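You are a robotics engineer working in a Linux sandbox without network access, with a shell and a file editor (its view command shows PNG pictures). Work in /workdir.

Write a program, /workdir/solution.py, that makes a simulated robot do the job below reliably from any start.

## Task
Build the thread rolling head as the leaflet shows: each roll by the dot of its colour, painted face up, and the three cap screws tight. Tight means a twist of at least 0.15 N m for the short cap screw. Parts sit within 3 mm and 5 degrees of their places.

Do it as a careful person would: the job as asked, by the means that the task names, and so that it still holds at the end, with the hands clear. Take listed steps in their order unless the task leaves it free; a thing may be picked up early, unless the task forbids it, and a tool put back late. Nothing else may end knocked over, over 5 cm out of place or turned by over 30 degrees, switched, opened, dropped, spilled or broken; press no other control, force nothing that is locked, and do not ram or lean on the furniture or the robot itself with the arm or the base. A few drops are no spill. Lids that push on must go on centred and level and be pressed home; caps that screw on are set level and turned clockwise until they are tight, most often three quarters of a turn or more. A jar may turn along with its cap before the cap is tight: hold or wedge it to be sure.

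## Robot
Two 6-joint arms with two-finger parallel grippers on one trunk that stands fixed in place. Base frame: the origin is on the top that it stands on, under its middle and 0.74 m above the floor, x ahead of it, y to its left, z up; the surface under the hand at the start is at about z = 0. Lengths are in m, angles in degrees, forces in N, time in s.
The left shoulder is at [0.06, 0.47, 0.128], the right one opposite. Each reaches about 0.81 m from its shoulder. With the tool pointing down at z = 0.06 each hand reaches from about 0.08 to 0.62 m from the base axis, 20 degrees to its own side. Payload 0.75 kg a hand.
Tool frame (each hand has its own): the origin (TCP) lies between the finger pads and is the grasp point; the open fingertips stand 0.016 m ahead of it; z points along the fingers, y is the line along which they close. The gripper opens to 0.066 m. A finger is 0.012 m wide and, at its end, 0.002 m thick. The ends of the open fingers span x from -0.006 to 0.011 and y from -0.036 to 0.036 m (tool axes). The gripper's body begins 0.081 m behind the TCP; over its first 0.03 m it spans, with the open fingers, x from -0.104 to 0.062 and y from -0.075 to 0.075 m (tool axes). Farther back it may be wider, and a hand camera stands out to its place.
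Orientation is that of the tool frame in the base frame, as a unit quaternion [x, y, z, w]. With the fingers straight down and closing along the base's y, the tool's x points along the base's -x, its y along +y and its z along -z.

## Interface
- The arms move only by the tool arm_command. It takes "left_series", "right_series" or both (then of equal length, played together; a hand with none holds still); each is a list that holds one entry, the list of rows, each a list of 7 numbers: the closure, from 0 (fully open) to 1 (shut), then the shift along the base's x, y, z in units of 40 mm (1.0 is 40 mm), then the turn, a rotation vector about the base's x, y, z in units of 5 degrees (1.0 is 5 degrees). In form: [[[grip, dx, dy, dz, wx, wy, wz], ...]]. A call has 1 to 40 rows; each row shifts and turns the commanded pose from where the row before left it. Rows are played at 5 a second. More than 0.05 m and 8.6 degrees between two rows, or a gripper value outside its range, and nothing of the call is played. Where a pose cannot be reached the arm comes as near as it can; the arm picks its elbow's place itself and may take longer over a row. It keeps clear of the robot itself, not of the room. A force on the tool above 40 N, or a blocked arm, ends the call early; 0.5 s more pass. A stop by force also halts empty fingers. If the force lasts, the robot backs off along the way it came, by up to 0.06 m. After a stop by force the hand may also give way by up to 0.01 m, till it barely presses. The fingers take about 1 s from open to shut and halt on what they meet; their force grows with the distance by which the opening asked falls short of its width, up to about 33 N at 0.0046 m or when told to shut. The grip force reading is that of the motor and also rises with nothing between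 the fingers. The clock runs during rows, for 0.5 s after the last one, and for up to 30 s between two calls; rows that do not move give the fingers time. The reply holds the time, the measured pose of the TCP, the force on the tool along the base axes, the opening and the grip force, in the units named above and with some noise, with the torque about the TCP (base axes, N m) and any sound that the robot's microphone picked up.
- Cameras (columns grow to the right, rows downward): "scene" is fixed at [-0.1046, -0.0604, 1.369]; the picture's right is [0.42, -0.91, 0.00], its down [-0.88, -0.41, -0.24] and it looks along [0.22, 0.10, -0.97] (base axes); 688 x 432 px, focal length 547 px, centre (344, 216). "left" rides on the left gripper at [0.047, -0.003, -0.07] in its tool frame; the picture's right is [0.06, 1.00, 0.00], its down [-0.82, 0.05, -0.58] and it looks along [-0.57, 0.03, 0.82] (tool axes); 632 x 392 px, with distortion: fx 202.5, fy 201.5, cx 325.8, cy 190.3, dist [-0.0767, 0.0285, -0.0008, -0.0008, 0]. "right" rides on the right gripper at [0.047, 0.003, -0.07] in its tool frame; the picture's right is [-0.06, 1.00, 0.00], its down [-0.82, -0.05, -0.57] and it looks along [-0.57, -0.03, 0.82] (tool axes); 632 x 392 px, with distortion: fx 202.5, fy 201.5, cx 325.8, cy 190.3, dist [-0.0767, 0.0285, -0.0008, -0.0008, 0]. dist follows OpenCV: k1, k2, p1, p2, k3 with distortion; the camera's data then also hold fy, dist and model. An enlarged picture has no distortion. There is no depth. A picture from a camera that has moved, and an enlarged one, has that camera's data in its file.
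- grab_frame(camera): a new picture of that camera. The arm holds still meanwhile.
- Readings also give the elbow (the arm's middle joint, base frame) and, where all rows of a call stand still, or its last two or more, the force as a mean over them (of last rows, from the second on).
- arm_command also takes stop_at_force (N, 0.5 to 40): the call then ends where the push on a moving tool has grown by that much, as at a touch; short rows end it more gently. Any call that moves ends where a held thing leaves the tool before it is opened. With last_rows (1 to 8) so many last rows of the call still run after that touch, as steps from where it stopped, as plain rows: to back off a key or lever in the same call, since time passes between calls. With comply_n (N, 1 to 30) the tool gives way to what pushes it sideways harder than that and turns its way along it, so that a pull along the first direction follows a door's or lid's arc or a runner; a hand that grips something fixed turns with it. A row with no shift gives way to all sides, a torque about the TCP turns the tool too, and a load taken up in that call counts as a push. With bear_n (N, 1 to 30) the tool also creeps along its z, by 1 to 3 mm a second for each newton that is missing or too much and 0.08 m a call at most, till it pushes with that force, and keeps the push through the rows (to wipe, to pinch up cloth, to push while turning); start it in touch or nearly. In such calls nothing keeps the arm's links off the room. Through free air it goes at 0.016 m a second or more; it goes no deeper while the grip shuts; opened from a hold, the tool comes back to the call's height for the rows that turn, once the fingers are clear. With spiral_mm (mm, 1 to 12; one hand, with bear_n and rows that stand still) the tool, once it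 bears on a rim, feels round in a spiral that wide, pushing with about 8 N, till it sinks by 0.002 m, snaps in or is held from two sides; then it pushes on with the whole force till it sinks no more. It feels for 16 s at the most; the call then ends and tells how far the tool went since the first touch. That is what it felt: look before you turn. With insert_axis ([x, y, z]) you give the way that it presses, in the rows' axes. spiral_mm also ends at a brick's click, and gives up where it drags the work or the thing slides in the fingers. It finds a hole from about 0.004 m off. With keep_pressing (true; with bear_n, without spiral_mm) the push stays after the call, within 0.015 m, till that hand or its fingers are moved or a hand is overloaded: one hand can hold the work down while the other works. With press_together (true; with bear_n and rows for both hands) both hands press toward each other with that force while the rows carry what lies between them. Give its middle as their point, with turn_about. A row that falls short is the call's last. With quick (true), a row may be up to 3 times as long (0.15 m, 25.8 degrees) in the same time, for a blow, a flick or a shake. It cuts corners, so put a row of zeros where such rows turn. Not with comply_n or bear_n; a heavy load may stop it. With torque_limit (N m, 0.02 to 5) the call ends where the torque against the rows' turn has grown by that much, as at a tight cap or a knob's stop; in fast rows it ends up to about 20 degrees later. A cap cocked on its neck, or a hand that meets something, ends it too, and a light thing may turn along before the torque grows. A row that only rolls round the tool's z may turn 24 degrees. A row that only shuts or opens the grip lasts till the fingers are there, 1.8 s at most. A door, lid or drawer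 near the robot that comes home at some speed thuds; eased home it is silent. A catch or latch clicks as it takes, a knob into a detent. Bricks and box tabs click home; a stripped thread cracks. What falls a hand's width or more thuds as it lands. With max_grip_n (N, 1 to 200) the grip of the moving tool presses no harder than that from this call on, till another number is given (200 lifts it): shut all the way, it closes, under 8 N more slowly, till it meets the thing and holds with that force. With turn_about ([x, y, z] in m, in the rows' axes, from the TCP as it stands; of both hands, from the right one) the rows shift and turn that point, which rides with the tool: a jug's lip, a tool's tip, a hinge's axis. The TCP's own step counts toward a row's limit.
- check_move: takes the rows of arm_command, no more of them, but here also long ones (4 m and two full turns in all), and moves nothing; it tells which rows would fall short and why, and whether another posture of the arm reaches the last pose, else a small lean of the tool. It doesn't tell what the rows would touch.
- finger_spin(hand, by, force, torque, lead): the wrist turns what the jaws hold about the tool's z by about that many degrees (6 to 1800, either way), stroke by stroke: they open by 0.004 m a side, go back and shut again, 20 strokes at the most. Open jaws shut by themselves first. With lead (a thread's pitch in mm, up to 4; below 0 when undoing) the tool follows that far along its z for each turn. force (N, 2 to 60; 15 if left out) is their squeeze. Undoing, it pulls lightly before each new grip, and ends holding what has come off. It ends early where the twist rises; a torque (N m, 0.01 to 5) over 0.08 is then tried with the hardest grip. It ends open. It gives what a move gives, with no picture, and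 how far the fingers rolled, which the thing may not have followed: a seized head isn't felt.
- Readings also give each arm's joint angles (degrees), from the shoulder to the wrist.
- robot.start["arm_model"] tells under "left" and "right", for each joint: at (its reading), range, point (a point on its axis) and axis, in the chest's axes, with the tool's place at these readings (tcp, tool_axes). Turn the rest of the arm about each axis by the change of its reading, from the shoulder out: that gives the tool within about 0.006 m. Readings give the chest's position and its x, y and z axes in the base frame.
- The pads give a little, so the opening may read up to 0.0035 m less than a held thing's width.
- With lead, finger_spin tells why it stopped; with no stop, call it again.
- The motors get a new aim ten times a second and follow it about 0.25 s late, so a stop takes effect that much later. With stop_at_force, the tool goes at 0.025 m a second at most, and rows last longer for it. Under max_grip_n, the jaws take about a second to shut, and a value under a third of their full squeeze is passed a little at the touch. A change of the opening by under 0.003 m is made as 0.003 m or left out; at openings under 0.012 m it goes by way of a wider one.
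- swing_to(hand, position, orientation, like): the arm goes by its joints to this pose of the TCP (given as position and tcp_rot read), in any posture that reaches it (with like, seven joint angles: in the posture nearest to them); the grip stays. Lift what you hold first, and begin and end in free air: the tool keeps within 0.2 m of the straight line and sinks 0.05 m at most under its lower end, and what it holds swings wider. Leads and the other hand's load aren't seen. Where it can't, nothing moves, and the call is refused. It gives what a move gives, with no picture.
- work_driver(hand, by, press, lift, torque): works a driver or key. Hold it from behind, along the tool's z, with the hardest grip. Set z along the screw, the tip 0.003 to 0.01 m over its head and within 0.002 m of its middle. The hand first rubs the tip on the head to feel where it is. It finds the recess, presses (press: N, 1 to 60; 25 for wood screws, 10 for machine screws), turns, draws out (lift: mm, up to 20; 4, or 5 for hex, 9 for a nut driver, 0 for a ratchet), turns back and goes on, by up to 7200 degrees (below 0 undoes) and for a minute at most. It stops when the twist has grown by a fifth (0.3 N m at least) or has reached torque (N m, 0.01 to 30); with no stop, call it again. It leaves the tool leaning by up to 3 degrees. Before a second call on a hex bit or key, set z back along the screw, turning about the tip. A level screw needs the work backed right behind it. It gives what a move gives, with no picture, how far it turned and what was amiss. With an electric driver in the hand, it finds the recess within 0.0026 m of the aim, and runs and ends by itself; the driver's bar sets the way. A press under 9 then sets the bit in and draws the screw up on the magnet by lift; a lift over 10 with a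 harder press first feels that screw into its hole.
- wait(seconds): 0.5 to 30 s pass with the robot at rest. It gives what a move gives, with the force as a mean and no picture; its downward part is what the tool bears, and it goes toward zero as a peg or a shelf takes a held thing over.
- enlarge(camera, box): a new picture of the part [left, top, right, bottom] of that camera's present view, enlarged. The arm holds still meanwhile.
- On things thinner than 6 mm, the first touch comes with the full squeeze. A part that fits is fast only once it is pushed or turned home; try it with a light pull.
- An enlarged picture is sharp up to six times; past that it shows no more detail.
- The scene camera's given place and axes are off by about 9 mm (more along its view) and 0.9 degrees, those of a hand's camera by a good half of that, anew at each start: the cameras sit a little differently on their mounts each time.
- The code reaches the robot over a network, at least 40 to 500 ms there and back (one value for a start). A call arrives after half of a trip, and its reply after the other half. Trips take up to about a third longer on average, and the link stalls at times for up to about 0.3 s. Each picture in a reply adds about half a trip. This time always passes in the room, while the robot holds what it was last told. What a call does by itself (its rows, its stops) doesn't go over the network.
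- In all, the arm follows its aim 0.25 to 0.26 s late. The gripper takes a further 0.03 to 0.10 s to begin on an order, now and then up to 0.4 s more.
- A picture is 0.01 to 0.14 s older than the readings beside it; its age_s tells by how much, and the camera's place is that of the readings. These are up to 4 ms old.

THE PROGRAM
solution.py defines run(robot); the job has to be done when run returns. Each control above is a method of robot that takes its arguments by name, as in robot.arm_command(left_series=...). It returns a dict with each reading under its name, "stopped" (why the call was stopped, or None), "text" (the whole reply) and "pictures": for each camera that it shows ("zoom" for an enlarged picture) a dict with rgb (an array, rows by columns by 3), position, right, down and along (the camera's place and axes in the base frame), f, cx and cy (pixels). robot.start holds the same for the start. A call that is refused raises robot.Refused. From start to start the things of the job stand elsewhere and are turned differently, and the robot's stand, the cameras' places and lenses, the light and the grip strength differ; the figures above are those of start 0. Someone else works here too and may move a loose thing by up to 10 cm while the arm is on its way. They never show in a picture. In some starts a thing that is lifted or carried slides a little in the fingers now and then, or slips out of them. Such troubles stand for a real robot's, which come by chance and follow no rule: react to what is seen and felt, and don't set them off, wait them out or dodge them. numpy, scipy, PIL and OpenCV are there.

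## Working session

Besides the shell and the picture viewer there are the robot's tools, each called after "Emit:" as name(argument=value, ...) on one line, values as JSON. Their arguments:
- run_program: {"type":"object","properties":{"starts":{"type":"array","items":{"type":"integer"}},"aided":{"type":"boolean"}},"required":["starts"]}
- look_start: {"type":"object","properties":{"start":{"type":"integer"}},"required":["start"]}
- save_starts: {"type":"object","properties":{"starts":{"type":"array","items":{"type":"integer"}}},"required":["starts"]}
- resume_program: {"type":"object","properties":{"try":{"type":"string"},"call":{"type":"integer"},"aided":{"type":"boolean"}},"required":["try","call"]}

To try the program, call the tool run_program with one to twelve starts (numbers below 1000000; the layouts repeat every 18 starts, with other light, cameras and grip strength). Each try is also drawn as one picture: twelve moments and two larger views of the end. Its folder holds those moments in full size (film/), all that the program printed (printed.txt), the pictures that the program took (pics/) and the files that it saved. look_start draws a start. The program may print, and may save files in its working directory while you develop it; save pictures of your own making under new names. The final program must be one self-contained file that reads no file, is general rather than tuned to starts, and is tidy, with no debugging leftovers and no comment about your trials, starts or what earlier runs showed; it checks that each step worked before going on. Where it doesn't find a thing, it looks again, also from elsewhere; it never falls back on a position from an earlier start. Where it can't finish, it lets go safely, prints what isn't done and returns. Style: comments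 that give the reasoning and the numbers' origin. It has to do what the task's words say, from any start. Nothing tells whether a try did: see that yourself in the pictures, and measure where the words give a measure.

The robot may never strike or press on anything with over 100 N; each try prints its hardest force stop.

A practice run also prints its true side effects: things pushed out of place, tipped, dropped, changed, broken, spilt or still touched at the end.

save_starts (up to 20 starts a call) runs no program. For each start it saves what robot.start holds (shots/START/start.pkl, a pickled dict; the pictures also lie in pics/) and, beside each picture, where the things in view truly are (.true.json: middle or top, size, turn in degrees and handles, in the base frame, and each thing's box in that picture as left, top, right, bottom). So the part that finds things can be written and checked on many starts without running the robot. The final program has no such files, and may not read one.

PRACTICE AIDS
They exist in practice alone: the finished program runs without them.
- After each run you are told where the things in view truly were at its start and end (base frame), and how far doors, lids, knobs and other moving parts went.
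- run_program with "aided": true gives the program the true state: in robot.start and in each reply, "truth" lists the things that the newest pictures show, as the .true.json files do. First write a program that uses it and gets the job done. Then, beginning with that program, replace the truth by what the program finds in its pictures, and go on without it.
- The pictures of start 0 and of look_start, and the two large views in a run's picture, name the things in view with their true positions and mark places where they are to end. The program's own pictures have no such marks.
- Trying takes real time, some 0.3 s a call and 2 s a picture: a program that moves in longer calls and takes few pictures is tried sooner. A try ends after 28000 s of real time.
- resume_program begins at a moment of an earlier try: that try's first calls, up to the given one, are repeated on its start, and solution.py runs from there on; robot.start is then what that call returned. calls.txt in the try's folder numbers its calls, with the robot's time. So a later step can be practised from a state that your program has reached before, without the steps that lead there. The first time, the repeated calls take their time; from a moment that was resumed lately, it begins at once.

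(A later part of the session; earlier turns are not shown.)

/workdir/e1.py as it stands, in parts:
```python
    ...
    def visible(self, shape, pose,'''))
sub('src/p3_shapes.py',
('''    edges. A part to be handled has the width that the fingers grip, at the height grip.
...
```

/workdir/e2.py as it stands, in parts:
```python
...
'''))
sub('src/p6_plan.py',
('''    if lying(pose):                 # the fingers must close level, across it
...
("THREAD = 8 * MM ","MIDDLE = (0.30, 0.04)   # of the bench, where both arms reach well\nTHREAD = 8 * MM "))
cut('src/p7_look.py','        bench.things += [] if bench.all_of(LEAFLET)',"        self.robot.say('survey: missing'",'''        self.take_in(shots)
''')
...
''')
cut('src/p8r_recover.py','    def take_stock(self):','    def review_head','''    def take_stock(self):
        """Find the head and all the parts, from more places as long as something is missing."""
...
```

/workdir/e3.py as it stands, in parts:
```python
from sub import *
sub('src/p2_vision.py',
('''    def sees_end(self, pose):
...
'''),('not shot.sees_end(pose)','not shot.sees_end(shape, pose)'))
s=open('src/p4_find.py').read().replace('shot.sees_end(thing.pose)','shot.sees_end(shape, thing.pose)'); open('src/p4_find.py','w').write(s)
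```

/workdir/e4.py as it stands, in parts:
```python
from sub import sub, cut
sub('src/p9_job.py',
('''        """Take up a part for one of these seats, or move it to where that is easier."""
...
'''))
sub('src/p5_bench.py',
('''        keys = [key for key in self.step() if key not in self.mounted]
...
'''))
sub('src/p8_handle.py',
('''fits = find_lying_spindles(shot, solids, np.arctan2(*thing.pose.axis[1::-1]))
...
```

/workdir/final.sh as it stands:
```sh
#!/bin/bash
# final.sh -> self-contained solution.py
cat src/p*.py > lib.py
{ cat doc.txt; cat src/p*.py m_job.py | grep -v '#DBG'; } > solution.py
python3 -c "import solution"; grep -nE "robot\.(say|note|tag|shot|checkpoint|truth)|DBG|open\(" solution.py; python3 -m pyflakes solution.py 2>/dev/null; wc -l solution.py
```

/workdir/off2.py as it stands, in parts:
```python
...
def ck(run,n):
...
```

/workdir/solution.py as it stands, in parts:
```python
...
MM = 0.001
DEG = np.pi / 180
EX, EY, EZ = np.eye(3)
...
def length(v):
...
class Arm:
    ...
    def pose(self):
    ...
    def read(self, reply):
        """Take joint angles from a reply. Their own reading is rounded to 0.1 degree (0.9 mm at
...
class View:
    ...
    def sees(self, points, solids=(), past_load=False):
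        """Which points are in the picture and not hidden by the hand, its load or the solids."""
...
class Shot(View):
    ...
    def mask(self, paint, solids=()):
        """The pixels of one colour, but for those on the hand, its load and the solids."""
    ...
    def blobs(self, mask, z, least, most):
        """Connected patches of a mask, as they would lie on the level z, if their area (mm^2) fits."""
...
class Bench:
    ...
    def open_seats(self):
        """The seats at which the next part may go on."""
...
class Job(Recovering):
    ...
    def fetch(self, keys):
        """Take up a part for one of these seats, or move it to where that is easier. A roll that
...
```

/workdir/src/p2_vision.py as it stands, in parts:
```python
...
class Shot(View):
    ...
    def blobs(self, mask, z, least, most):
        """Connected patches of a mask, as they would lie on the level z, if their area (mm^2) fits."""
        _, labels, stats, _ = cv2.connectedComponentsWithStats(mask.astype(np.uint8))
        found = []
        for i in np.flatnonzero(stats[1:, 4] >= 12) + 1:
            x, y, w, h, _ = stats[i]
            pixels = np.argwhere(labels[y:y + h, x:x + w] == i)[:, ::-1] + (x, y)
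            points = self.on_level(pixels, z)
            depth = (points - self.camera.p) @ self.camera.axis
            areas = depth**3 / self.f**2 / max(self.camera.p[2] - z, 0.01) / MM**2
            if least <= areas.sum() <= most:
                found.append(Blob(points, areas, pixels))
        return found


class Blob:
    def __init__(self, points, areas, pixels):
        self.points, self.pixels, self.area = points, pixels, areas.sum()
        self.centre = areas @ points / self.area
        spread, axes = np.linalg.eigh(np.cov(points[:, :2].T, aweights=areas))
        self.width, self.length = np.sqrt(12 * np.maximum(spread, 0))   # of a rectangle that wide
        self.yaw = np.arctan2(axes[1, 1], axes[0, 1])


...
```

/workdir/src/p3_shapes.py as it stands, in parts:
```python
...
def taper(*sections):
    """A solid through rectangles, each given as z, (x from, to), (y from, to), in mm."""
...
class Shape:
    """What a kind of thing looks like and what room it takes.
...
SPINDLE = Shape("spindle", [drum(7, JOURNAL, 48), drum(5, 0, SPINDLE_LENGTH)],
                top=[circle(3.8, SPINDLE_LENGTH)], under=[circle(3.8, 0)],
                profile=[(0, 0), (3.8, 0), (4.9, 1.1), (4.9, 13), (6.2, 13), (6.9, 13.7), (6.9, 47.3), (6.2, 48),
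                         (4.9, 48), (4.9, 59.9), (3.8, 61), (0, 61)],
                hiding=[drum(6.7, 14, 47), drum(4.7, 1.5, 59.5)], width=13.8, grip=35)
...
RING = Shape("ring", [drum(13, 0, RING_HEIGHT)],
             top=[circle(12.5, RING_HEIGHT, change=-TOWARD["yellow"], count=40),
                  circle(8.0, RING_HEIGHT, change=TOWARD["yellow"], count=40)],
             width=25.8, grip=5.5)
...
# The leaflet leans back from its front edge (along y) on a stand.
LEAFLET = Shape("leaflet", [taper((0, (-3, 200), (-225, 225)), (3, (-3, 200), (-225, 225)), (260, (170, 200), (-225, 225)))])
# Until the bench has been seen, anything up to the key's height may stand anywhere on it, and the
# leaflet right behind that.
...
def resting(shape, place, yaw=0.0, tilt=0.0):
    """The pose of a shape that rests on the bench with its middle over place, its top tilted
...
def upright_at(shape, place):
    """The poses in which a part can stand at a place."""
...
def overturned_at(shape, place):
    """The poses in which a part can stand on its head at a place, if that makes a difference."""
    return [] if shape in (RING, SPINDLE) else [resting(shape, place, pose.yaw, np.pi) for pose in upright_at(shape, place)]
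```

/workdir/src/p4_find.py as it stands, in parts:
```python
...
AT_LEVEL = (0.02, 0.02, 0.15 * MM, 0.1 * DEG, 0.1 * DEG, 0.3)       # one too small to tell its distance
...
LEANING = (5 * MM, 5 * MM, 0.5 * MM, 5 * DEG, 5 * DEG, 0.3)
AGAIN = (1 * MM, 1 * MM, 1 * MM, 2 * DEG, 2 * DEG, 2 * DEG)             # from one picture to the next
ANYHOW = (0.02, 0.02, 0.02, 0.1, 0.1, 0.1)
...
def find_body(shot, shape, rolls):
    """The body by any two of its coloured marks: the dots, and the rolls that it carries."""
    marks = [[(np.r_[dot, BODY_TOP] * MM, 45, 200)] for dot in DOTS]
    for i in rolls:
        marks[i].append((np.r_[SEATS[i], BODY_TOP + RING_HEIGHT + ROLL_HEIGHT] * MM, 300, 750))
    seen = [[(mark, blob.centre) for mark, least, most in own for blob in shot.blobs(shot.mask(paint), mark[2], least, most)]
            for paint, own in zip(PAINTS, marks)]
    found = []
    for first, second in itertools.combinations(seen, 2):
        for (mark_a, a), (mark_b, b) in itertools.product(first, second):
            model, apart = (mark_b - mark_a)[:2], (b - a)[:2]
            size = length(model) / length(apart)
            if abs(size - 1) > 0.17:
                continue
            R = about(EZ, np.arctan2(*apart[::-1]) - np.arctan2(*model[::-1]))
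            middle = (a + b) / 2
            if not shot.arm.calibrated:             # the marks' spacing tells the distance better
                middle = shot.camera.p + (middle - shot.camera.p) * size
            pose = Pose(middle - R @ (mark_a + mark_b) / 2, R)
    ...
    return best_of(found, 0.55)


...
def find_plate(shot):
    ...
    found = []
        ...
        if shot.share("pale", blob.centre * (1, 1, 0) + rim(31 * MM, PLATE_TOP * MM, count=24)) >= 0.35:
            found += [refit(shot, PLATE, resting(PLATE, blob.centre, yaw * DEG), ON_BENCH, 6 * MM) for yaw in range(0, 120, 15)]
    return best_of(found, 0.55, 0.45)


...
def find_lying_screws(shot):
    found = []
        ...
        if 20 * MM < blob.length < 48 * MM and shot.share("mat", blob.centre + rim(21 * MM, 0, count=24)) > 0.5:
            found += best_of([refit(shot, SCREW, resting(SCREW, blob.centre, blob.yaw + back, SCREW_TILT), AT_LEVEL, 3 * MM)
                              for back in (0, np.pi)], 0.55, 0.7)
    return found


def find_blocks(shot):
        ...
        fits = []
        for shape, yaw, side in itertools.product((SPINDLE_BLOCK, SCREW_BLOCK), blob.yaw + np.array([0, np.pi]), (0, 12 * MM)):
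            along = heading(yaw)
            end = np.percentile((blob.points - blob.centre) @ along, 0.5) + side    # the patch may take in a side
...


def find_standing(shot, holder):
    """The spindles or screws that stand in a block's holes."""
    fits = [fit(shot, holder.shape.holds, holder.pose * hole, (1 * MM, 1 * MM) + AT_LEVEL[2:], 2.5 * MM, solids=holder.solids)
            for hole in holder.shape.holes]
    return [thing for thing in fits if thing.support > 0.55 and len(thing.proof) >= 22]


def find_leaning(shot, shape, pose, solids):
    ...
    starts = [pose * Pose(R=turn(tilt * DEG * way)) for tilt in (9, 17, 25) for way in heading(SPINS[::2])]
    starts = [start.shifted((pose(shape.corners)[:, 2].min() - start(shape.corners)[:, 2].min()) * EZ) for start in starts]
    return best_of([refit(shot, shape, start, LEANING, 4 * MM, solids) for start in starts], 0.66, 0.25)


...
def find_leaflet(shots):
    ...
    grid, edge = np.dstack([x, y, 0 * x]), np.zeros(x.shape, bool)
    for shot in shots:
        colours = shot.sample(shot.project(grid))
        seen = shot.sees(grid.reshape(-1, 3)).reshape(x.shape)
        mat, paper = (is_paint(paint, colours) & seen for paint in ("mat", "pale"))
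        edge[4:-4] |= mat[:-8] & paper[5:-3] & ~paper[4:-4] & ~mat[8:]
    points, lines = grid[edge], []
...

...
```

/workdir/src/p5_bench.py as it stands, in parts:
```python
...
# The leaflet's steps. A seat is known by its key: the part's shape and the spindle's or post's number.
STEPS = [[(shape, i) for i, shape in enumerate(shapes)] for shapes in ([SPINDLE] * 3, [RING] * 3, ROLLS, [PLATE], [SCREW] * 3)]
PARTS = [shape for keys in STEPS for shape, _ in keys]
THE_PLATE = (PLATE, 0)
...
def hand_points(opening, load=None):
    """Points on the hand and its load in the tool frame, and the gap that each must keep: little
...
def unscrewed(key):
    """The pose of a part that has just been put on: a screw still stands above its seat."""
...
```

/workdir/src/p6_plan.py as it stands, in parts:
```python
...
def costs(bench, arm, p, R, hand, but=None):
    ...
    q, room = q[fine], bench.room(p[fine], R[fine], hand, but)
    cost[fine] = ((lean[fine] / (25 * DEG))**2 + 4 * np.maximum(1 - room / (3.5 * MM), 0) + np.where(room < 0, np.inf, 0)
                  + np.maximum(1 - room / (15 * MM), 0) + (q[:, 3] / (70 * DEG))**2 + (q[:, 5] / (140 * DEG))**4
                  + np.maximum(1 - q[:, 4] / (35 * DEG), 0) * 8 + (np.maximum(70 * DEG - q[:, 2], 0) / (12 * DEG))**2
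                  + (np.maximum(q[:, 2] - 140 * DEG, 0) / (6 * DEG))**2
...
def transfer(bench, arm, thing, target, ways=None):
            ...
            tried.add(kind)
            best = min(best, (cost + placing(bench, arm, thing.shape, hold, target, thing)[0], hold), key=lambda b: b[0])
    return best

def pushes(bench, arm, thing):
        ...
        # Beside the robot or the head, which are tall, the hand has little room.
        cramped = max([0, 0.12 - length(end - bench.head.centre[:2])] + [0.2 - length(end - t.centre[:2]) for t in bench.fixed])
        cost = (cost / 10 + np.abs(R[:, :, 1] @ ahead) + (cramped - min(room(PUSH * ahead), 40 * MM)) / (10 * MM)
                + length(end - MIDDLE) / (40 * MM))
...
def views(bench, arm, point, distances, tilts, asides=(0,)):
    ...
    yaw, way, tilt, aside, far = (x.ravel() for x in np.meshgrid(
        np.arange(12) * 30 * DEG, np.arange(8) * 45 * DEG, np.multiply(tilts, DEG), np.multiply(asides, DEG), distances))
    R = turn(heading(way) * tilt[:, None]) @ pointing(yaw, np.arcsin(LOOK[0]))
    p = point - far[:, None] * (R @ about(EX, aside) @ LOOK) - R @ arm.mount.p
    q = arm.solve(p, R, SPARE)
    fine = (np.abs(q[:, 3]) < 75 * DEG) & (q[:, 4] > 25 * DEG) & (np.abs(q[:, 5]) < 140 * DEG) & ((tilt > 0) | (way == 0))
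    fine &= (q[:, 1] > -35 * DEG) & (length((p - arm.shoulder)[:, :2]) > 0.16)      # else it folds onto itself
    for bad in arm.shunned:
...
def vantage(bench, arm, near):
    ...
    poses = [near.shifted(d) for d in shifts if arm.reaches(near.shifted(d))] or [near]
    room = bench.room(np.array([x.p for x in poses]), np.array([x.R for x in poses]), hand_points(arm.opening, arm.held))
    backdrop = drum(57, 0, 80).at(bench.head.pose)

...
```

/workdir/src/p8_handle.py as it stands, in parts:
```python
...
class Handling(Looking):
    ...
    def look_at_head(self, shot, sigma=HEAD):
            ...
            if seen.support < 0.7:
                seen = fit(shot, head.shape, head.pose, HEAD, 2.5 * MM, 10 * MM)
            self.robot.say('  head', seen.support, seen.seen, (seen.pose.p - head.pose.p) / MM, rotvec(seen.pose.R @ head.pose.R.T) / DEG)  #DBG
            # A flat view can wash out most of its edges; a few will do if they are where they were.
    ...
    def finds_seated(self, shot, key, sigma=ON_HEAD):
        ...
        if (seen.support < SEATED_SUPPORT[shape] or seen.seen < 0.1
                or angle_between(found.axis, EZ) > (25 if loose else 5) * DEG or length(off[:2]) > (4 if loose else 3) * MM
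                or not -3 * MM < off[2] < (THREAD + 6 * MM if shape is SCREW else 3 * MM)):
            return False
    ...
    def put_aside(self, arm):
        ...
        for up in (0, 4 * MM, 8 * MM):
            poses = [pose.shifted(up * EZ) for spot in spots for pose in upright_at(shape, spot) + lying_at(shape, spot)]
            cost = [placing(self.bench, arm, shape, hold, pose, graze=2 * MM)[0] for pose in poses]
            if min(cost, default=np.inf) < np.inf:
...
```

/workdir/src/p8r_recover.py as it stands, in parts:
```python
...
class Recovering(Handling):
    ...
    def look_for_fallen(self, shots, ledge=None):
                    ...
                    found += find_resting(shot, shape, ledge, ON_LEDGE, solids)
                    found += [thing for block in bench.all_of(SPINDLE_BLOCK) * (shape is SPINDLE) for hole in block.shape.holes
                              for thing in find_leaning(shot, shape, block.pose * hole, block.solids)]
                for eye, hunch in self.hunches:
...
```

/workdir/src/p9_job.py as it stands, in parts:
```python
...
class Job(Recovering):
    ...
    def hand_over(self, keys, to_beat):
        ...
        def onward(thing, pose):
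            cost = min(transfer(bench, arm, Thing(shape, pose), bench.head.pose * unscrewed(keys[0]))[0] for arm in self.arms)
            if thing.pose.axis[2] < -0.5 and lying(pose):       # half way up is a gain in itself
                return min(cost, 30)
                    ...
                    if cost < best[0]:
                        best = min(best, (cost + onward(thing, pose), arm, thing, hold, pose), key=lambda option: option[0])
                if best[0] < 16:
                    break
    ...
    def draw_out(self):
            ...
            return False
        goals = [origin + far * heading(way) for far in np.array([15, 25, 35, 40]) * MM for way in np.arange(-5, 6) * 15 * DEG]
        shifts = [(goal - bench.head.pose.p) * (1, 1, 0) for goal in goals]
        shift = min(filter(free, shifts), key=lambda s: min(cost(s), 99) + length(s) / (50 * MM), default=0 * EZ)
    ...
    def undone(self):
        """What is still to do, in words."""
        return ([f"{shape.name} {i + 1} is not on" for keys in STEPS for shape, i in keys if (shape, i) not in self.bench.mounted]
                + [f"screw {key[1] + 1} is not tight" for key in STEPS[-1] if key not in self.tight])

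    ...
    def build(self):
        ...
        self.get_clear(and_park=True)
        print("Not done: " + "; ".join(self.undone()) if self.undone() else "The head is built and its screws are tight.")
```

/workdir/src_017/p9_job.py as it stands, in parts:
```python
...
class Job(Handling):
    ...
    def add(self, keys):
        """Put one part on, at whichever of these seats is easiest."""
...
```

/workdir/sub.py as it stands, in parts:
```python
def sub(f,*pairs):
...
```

```bash
cd /workdir; cat t11.py | head -40; cat replay.py | head -60; df -h /workdir | tail -1; free -g; du -sh runs; ls runs | tail -30
```

```text
from off2 import *
import lib
class Dropper(Job): pass
class Opener: pass
lib.Dropper=Dropper; lib.Opener=Opener
def show(run,n):
    J=ck(run,n); b=J.bench
    print(run,n,[(t.shape.name,np.round(t.centre/MM).tolist(),np.round(t.pose.axis,2).tolist(),round(t.support,2)) for t in b.things if t.shape in PARTS])
    return J
if __name__=='__main__':
  for run,n in (('runs/030_start200',820),('runs/030_start203',667),('runs/030_start203',719),('runs/030_start203',771),('runs/030_start203',959),('runs/030_start201',430)):
    J=show(run,n); b=J.bench
    for t in b.things:
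        if t.shape is b.open_seats()[0][0]:
            for a in J.arms:
                g=grasps(b,a,t); P=[(round(c,1),np.round(s/MM)[:2].tolist()) for c,_,s in pushes(b,a,t)]
                print('  ',a.name,len(g),g and round(g[0][0],1),P)
import sys,os; from lib import *; import lib, dev
for run in sys.argv[1:]:
    run=os.path.abspath(run); os.makedirs('/tmp/rp',exist_ok=True); os.chdir('/tmp/rp')
    r=dev.Log(dev.Replay(run)); r.dir=run+'/'; r.save=lambda:None
    job=Job(r)
    try: job.build()
    except (Trouble,EOFError) as e: print(run,'end',repr(e),len(r.log)-1)
    os.chdir('/workdir')
/dev/vda        252G  9.1G   73G  12% /
               total        used        free      shared  buff/cache   available
Mem:               3           0           2           0           0           3
Swap:              0           0           0
7.3G	runs
028_start78
028_start79
028_start80
028_start81
028_start82
028_start83
029_start100
029_start101
029_start102
029_start103
029_start104
029_start105
029_start106
029_start107
029_start108
029_start109
029_start110
029_start111
030_start200
030_start201
030_start202
030_start203
030_start204
030_start205
030_start206
030_start207
030_start208
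030_start209
030_start210
030_start211
```

```bash
cd /workdir; cp solution.py /tmp/before.py; cat > e5.py <<'EOF'
import glob
# (start of the tail that goes on a new line, its indent)
B=[('(260, (170, 200), (-225, 225)))])',len('LEAFLET = Shape("leaflet", [taper(')),
('for pose in upright_at(shape, place)]\n',len('    return [] if shape in (RING, SPINDLE) else [')),
('for blob in shot.blobs(shot.mask(paint), mark[2], least, most)]',13),
('for yaw in range(0, 120, 15)]',22),
('AT_LEVEL, 3 * MM)\n                              for back',None),
]
from sub import sub
sub('src/p3_shapes.py',
('(3, (-3, 200), (-225, 225)), (260,','(3, (-3, 200), (-225, 225)),\n'+' '*34+'(260,'),
('''    return [] if shape in (RING, SPINDLE) else [resting(shape, place, pose.yaw, np.pi) for pose in upright_at(shape, place)]''',
'''    return ([] if shape in (RING, SPINDLE)
            else [resting(shape, place, pose.yaw, np.pi) for pose in upright_at(shape, place)])'''))
sub('src/p4_find.py',
('''for mark, least, most in own for blob in shot''','''for mark, least, most in own\n             for blob in shot'''),
('''ON_BENCH, 6 * MM) for yaw in range(0, 120, 15)]''','''ON_BENCH, 6 * MM)\n                      for yaw in range(0, 120, 15)]'''),
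('''SCREW_TILT), AT_LEVEL, 3 * MM)
                              for back in (0, np.pi)], 0.55, 0.7)''','''SCREW_TILT),
                                    AT_LEVEL, 3 * MM) for back in (0, np.pi)], 0.55, 0.7)'''),
('''blob.yaw + np.array([0, np.pi]), (0, 12 * MM)):''','''blob.yaw + np.array([0, np.pi]),\n'''+' '*50+'''(0, 12 * MM)):'''),
('''2.5 * MM, solids=holder.solids)
            for hole in''','''2.5 * MM,
                solids=holder.solids) for hole in'''),
('''[:, 2].min()) * EZ) for start in starts]''','''[:, 2].min()) * EZ)\n              for start in starts]'''),
('''AGAIN = (1 * MM, 1 * MM, 1 * MM, 2 * DEG, 2 * DEG, 2 * DEG)             # from''','''AGAIN = (1 * MM, 1 * MM, 1 * MM, 2 * DEG, 2 * DEG, 2 * DEG)         # from'''))
sub('src/p5_bench.py',
('''enumerate(shapes)] for shapes in''','''enumerate(shapes)]\n         for shapes in'''))
sub('src/p6_plan.py',
(''' 0) + np.where(room < 0, np.inf, 0)
                  + np.maximum(1 - room / (15 * MM), 0) + (q[:, 3] / (70 * DEG))**2 + (q[:, 5] / (140 * DEG))**4
''',''' 0)
                  + np.where(room < 0, np.inf, 0) + np.maximum(1 - room / (15 * MM), 0)
                  + (q[:, 3] / (70 * DEG))**2 + (q[:, 5] / (140 * DEG))**4
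'''),
('''thing)[0], hold), key=lambda b: b[0])''','''thing)[0], hold),\n                       key=lambda b: b[0])'''),
('''bench.head.centre[:2])] + [0.2''','''bench.head.centre[:2])]\n                      + [0.2'''),
('''np.multiply(asides, DEG), distances))''','''np.multiply(asides, DEG),\n        distances))'''),
(''' < 140 * DEG) & ((tilt > 0) | (way == 0))''',''' < 140 * DEG)\n    fine &= (tilt > 0) | (way == 0)'''),
('''for x in poses]), hand_points(arm.opening, arm.held))''','''for x in poses]),\n                      hand_points(arm.opening, arm.held))'''))
sub('src/p7_look.py',
('''            for shot in shots:
                for thing in find(shot):
                    in_front = shot.sees(thing.centre[None], [solid for screen in screens for solid in screen.solids])[0]
                    if in_front and not any(map(thing.is_like, self.mirages)):
''','''            solids = [solid for screen in screens for solid in screen.solids]
            for shot in shots:
                for thing in find(shot):
                    if shot.sees(thing.centre[None], solids)[0] and not any(map(thing.is_like, self.mirages)):
'''))
sub('src/p8_handle.py',
('''(25 if loose else 5) * DEG or length(off[:2])''','''(25 if loose else 5) * DEG\n                or length(off[:2])'''),
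('''for spot in spots for pose in upright_at''','''for spot in spots\n                     for pose in upright_at'''))
sub('src/p8r_recover.py',
('''(shape is SPINDLE) for hole in''','''(shape is SPINDLE)\n                              for hole in'''))
sub('src/p9_job.py',
('''bench.head.pose * unscrewed(keys[0]))[0] for arm in self.arms)''','''bench.head.pose * unscrewed(keys[0]))[0]\n                       for arm in self.arms)'''),
('''thing, hold, pose), key=lambda option: option[0])''','''thing, hold, pose),\n                                   key=lambda option: option[0])'''),
('''40]) * MM for way in''','''40]) * MM\n                 for way in'''),
('''for shape, i in keys if (shape, i) not in''','''for shape, i in keys\n                 if (shape, i) not in'''),
('''        print("Not done: " + "; ".join(self.undone()) if self.undone() else "The head is built and its screws are tight.")''',
'''        undone = self.undone()
        print("Not done: " + "; ".join(undone) if undone else "The head is built and its screws are tight.")'''))
EOF
python3 e5.py && ./final.sh; awk 'length>120{print FILENAME": "FNR": "length": "$0}' solution.py
python3 - <<'EOF'
import ast,difflib
a,b=(ast.unparse(ast.parse(open(f).read())).split('\n') for f in ('/tmp/before.py','/workdir/solution.py'))
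print('\n'.join(l[:200] for l in difflib.unified_diff(a,b,n=0,lineterm='')))
EOF
python3 - <<'EOF'
import ast,re,collections
s=open('/workdir/solution.py').read(); t=ast.parse(s)
words=collections.Counter(re.findall(r'\w+',s))
names=set()
for n in ast.walk(t):
    if isinstance(n,(ast.FunctionDef,ast.ClassDef)): names.add(n.name)
    if isinstance(n,ast.Name) and isinstance(n.ctx,ast.Store): names.add(n.id)
    if isinstance(n,ast.Attribute) and isinstance(n.ctx,ast.Store): names.add(n.attr)
    if isinstance(n,ast.arg): names.add(n.arg)
print('used once:',[n for n in names if words[n]<2])
loads={n.attr for n in ast.walk(t) if isinstance(n,ast.Attribute) and isinstance(n.ctx,ast.Load)}
print('attr never read:',{n.attr for n in ast.walk(t) if isinstance(n,ast.Attribute) and isinstance(n.ctx,ast.Store)}-loads)
for f in ast.walk(t):
    if isinstance(f,ast.FunctionDef):
        st={n.id for n in ast.walk(f) if isinstance(n,ast.Name) and isinstance(n.ctx,ast.Store)}|{a.arg for a in f.args.args}
        ld={n.id for n in ast.walk(f) if isinstance(n,ast.Name) and isinstance(n.ctx,ast.Load)}
        u=st-ld-{'_','self'}
        if u: print(f.name,u)
EOF
```

```text
2447 solution.py
--- 
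+++ 
@@ -1307 +1307,2 @@
-    fine = (np.abs(q[:, 3]) < 75 * DEG) & (q[:, 4] > 25 * DEG) & (np.abs(q[:, 5]) < 140 * DEG) & ((tilt > 0) | (way == 0))
+    fine = (np.abs(q[:, 3]) < 75 * DEG) & (q[:, 4] > 25 * DEG) & (np.abs(q[:, 5]) < 140 * DEG)
+    fine &= (tilt > 0) | (way == 0)
@@ -1480,0 +1482 @@
+            solids = [solid for screen in screens for solid in screen.solids]
@@ -1483,2 +1485 @@
-                    in_front = shot.sees(thing.centre[None], [solid for screen in screens for solid in screen.solids])[0]
-                    if in_front and (not any(map(thing.is_like, self.mirages))):
+                    if shot.sees(thing.centre[None], solids)[0] and (not any(map(thing.is_like, self.mirages))):
@@ -2125 +2126,2 @@
-        print('Not done: ' + '; '.join(self.undone()) if self.undone() else 'The head is built and its screws are tight.')
+        undone = self.undone()
+        print('Not done: ' + '; '.join(undone) if undone else 'The head is built and its screws are tight.')
used once: ['run', '__mul__', '__call__']
attr never read: {'pixels'}
```

```bash
cd /workdir; python3 - <<'EOF'
from sub import sub
sub('src/p2_vision.py',('found.append(Blob(points, areas, pixels))','found.append(Blob(points, areas))'),
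('''    def __init__(self, points, areas, pixels):
        self.points, self.pixels, self.area = points, pixels, areas.sum()
        self.centre = areas @ points / self.area
''','''    """A patch, from its pixels' places on some level and the area that each covers there."""

    def __init__(self, points, areas):
        self.points, self.centre = points, areas @ points / areas.sum()
'''))
EOF
grep -n "\.area\b\|\.pixels" src/*.py; ./final.sh; cat off2.py | head -12; ls runs/030_start211/ck_* runs/030_start210/ck_* | tr '\n' ' '; grep -n "fetch\|TROUBLE" runs/030_start211/say.txt | tail -12
```

```text
2448 solution.py
"""offline: planning calls on checkpoints"""
from lib import *; import lib, dev, pickle, time
def ck(run,n):
    lg,_=pickle.load(open(run+'/log.pkl','rb'))
    J=dev.load_job(dev.Fake(lg),vars(lib),f'{run}/ck_{n}.pkl')
    for k,v in dict(doubtful=[],begun=True,origin=None,tight=set()).items(): J.__dict__.setdefault(k,v)
    return J
if __name__=='__main__':
    for n in (53,138,245,265,307):
        J=ck('runs/017_start6',n); keys=J.bench.open_seats(); t=time.time()
        cost,arm,thing,hold=J.choose(keys); print(keys[0][0].name,cost,arm.name,time.time()-t)
        if cost>25:
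runs/030_start210/ck_103.pkl runs/030_start210/ck_127.pkl runs/030_start210/ck_151.pkl runs/030_start210/ck_174.pkl runs/030_start210/ck_198.pkl runs/030_start210/ck_208.pkl runs/030_start210/ck_237.pkl runs/030_start210/ck_247.pkl runs/030_start210/ck_59.pkl runs/030_start210/ck_81.pkl runs/030_start211/ck_104.pkl runs/030_start211/ck_126.pkl runs/030_start211/ck_151.pkl runs/030_start211/ck_153.pkl runs/030_start211/ck_183.pkl runs/030_start211/ck_207.pkl runs/030_start211/ck_230.pkl runs/030_start211/ck_240.pkl runs/030_start211/ck_269.pkl runs/030_start211/ck_279.pkl runs/030_start211/ck_59.pkl runs/030_start211/ck_82.pkl 7:[59 106s] fetch spindle left 0.83 [455.6 257.7  36. ] lean 0.01
24:[82 162s] fetch spindle left 0.98 [439.3 217.   36. ] lean 0.01
39:[104 207s] fetch spindle left 1.08 [423.  176.2  36. ] lean 0.01
54:[126 252s] fetch ring left 6.32 [375.6  78.6   4.3] lean 0.01
72:[151 305s] fetch ring left 6.45 [287.7 265.5   4.2] lean 0.0
75:[153 308s] TROUBLE the ring is not where it was
78:[183 347s] fetch ring left 7.48 [306.5 339.4   4.2] lean 0.0
95:[207 408s] fetch ring left 8.62 [235.2 394.9   4.2] lean 7.5
112:[230 459s] fetch red roll left 2.52 [ 198.4 -100.9   13.9] lean 14.97
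120:[240 483s] TROUBLE dropped
123:[269 521s] fetch red roll right 2.54 [196.6 -96.1  13.7] lean 15.04
131:[279 552s] TROUBLE dropped
```

```bash
cd /workdir; cat > t22.py <<'EOF'
from t11 import *
for run,n in (('runs/030_start210',59),('runs/030_start210',127),('runs/030_start210',198),('runs/030_start211',230),('runs/030_start200',820)):
    J=ck(run,n); b=J.bench
    for t in b.things+[b.head]: t.__dict__.setdefault('sure',True)
    J.take=lambda arm,thing,hold:print('  take',arm.name,thing.shape.name); J.set_down=lambda *a:None; J.go=lambda *a:print('  go')
    t=time.time()
    try: J.fetch(b.open_seats())
    except Trouble as e: print('  trouble',e)
    print(run,n,[(k[0].name,k[1]) for k in b.open_seats()],round(time.time()-t,1))
EOF
timeout 500 python3 t22.py 2>&1 | tail -30; rm -rf src_031; cp -r src src_031; cp solution.py final_031.py
```

```text
fetch spindle left 0.8312126495508155 [449.1 184.2  36.2] lean 0.05081411435889609
  take left spindle
runs/030_start210 59 [('spindle', 0), ('spindle', 1), ('spindle', 2)] 0.6
fetch ring left 6.379593517235 [316.9 184.9   4.2] lean 0.0009706418873870413
  take left ring
runs/030_start210 127 [('ring', 0), ('ring', 1), ('ring', 2)] 1.7
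fetch red roll left 2.0780943003553523 [157.6 -54.6  14. ] lean 14.957177461305545
  take left red roll
runs/030_start210 198 [('red roll', 0), ('blue roll', 1), ('yellow roll', 2)] 0.2
fetch red roll left 2.519078615996072 [ 198.4 -100.9   13.9] lean 14.970963007833436
  take left red roll
runs/030_start211 230 [('red roll', 0), ('blue roll', 1), ('yellow roll', 2)] 0.1
  trouble the screw cannot be brought to the head
runs/030_start200 820 [('screw', 2)] 2.2
```

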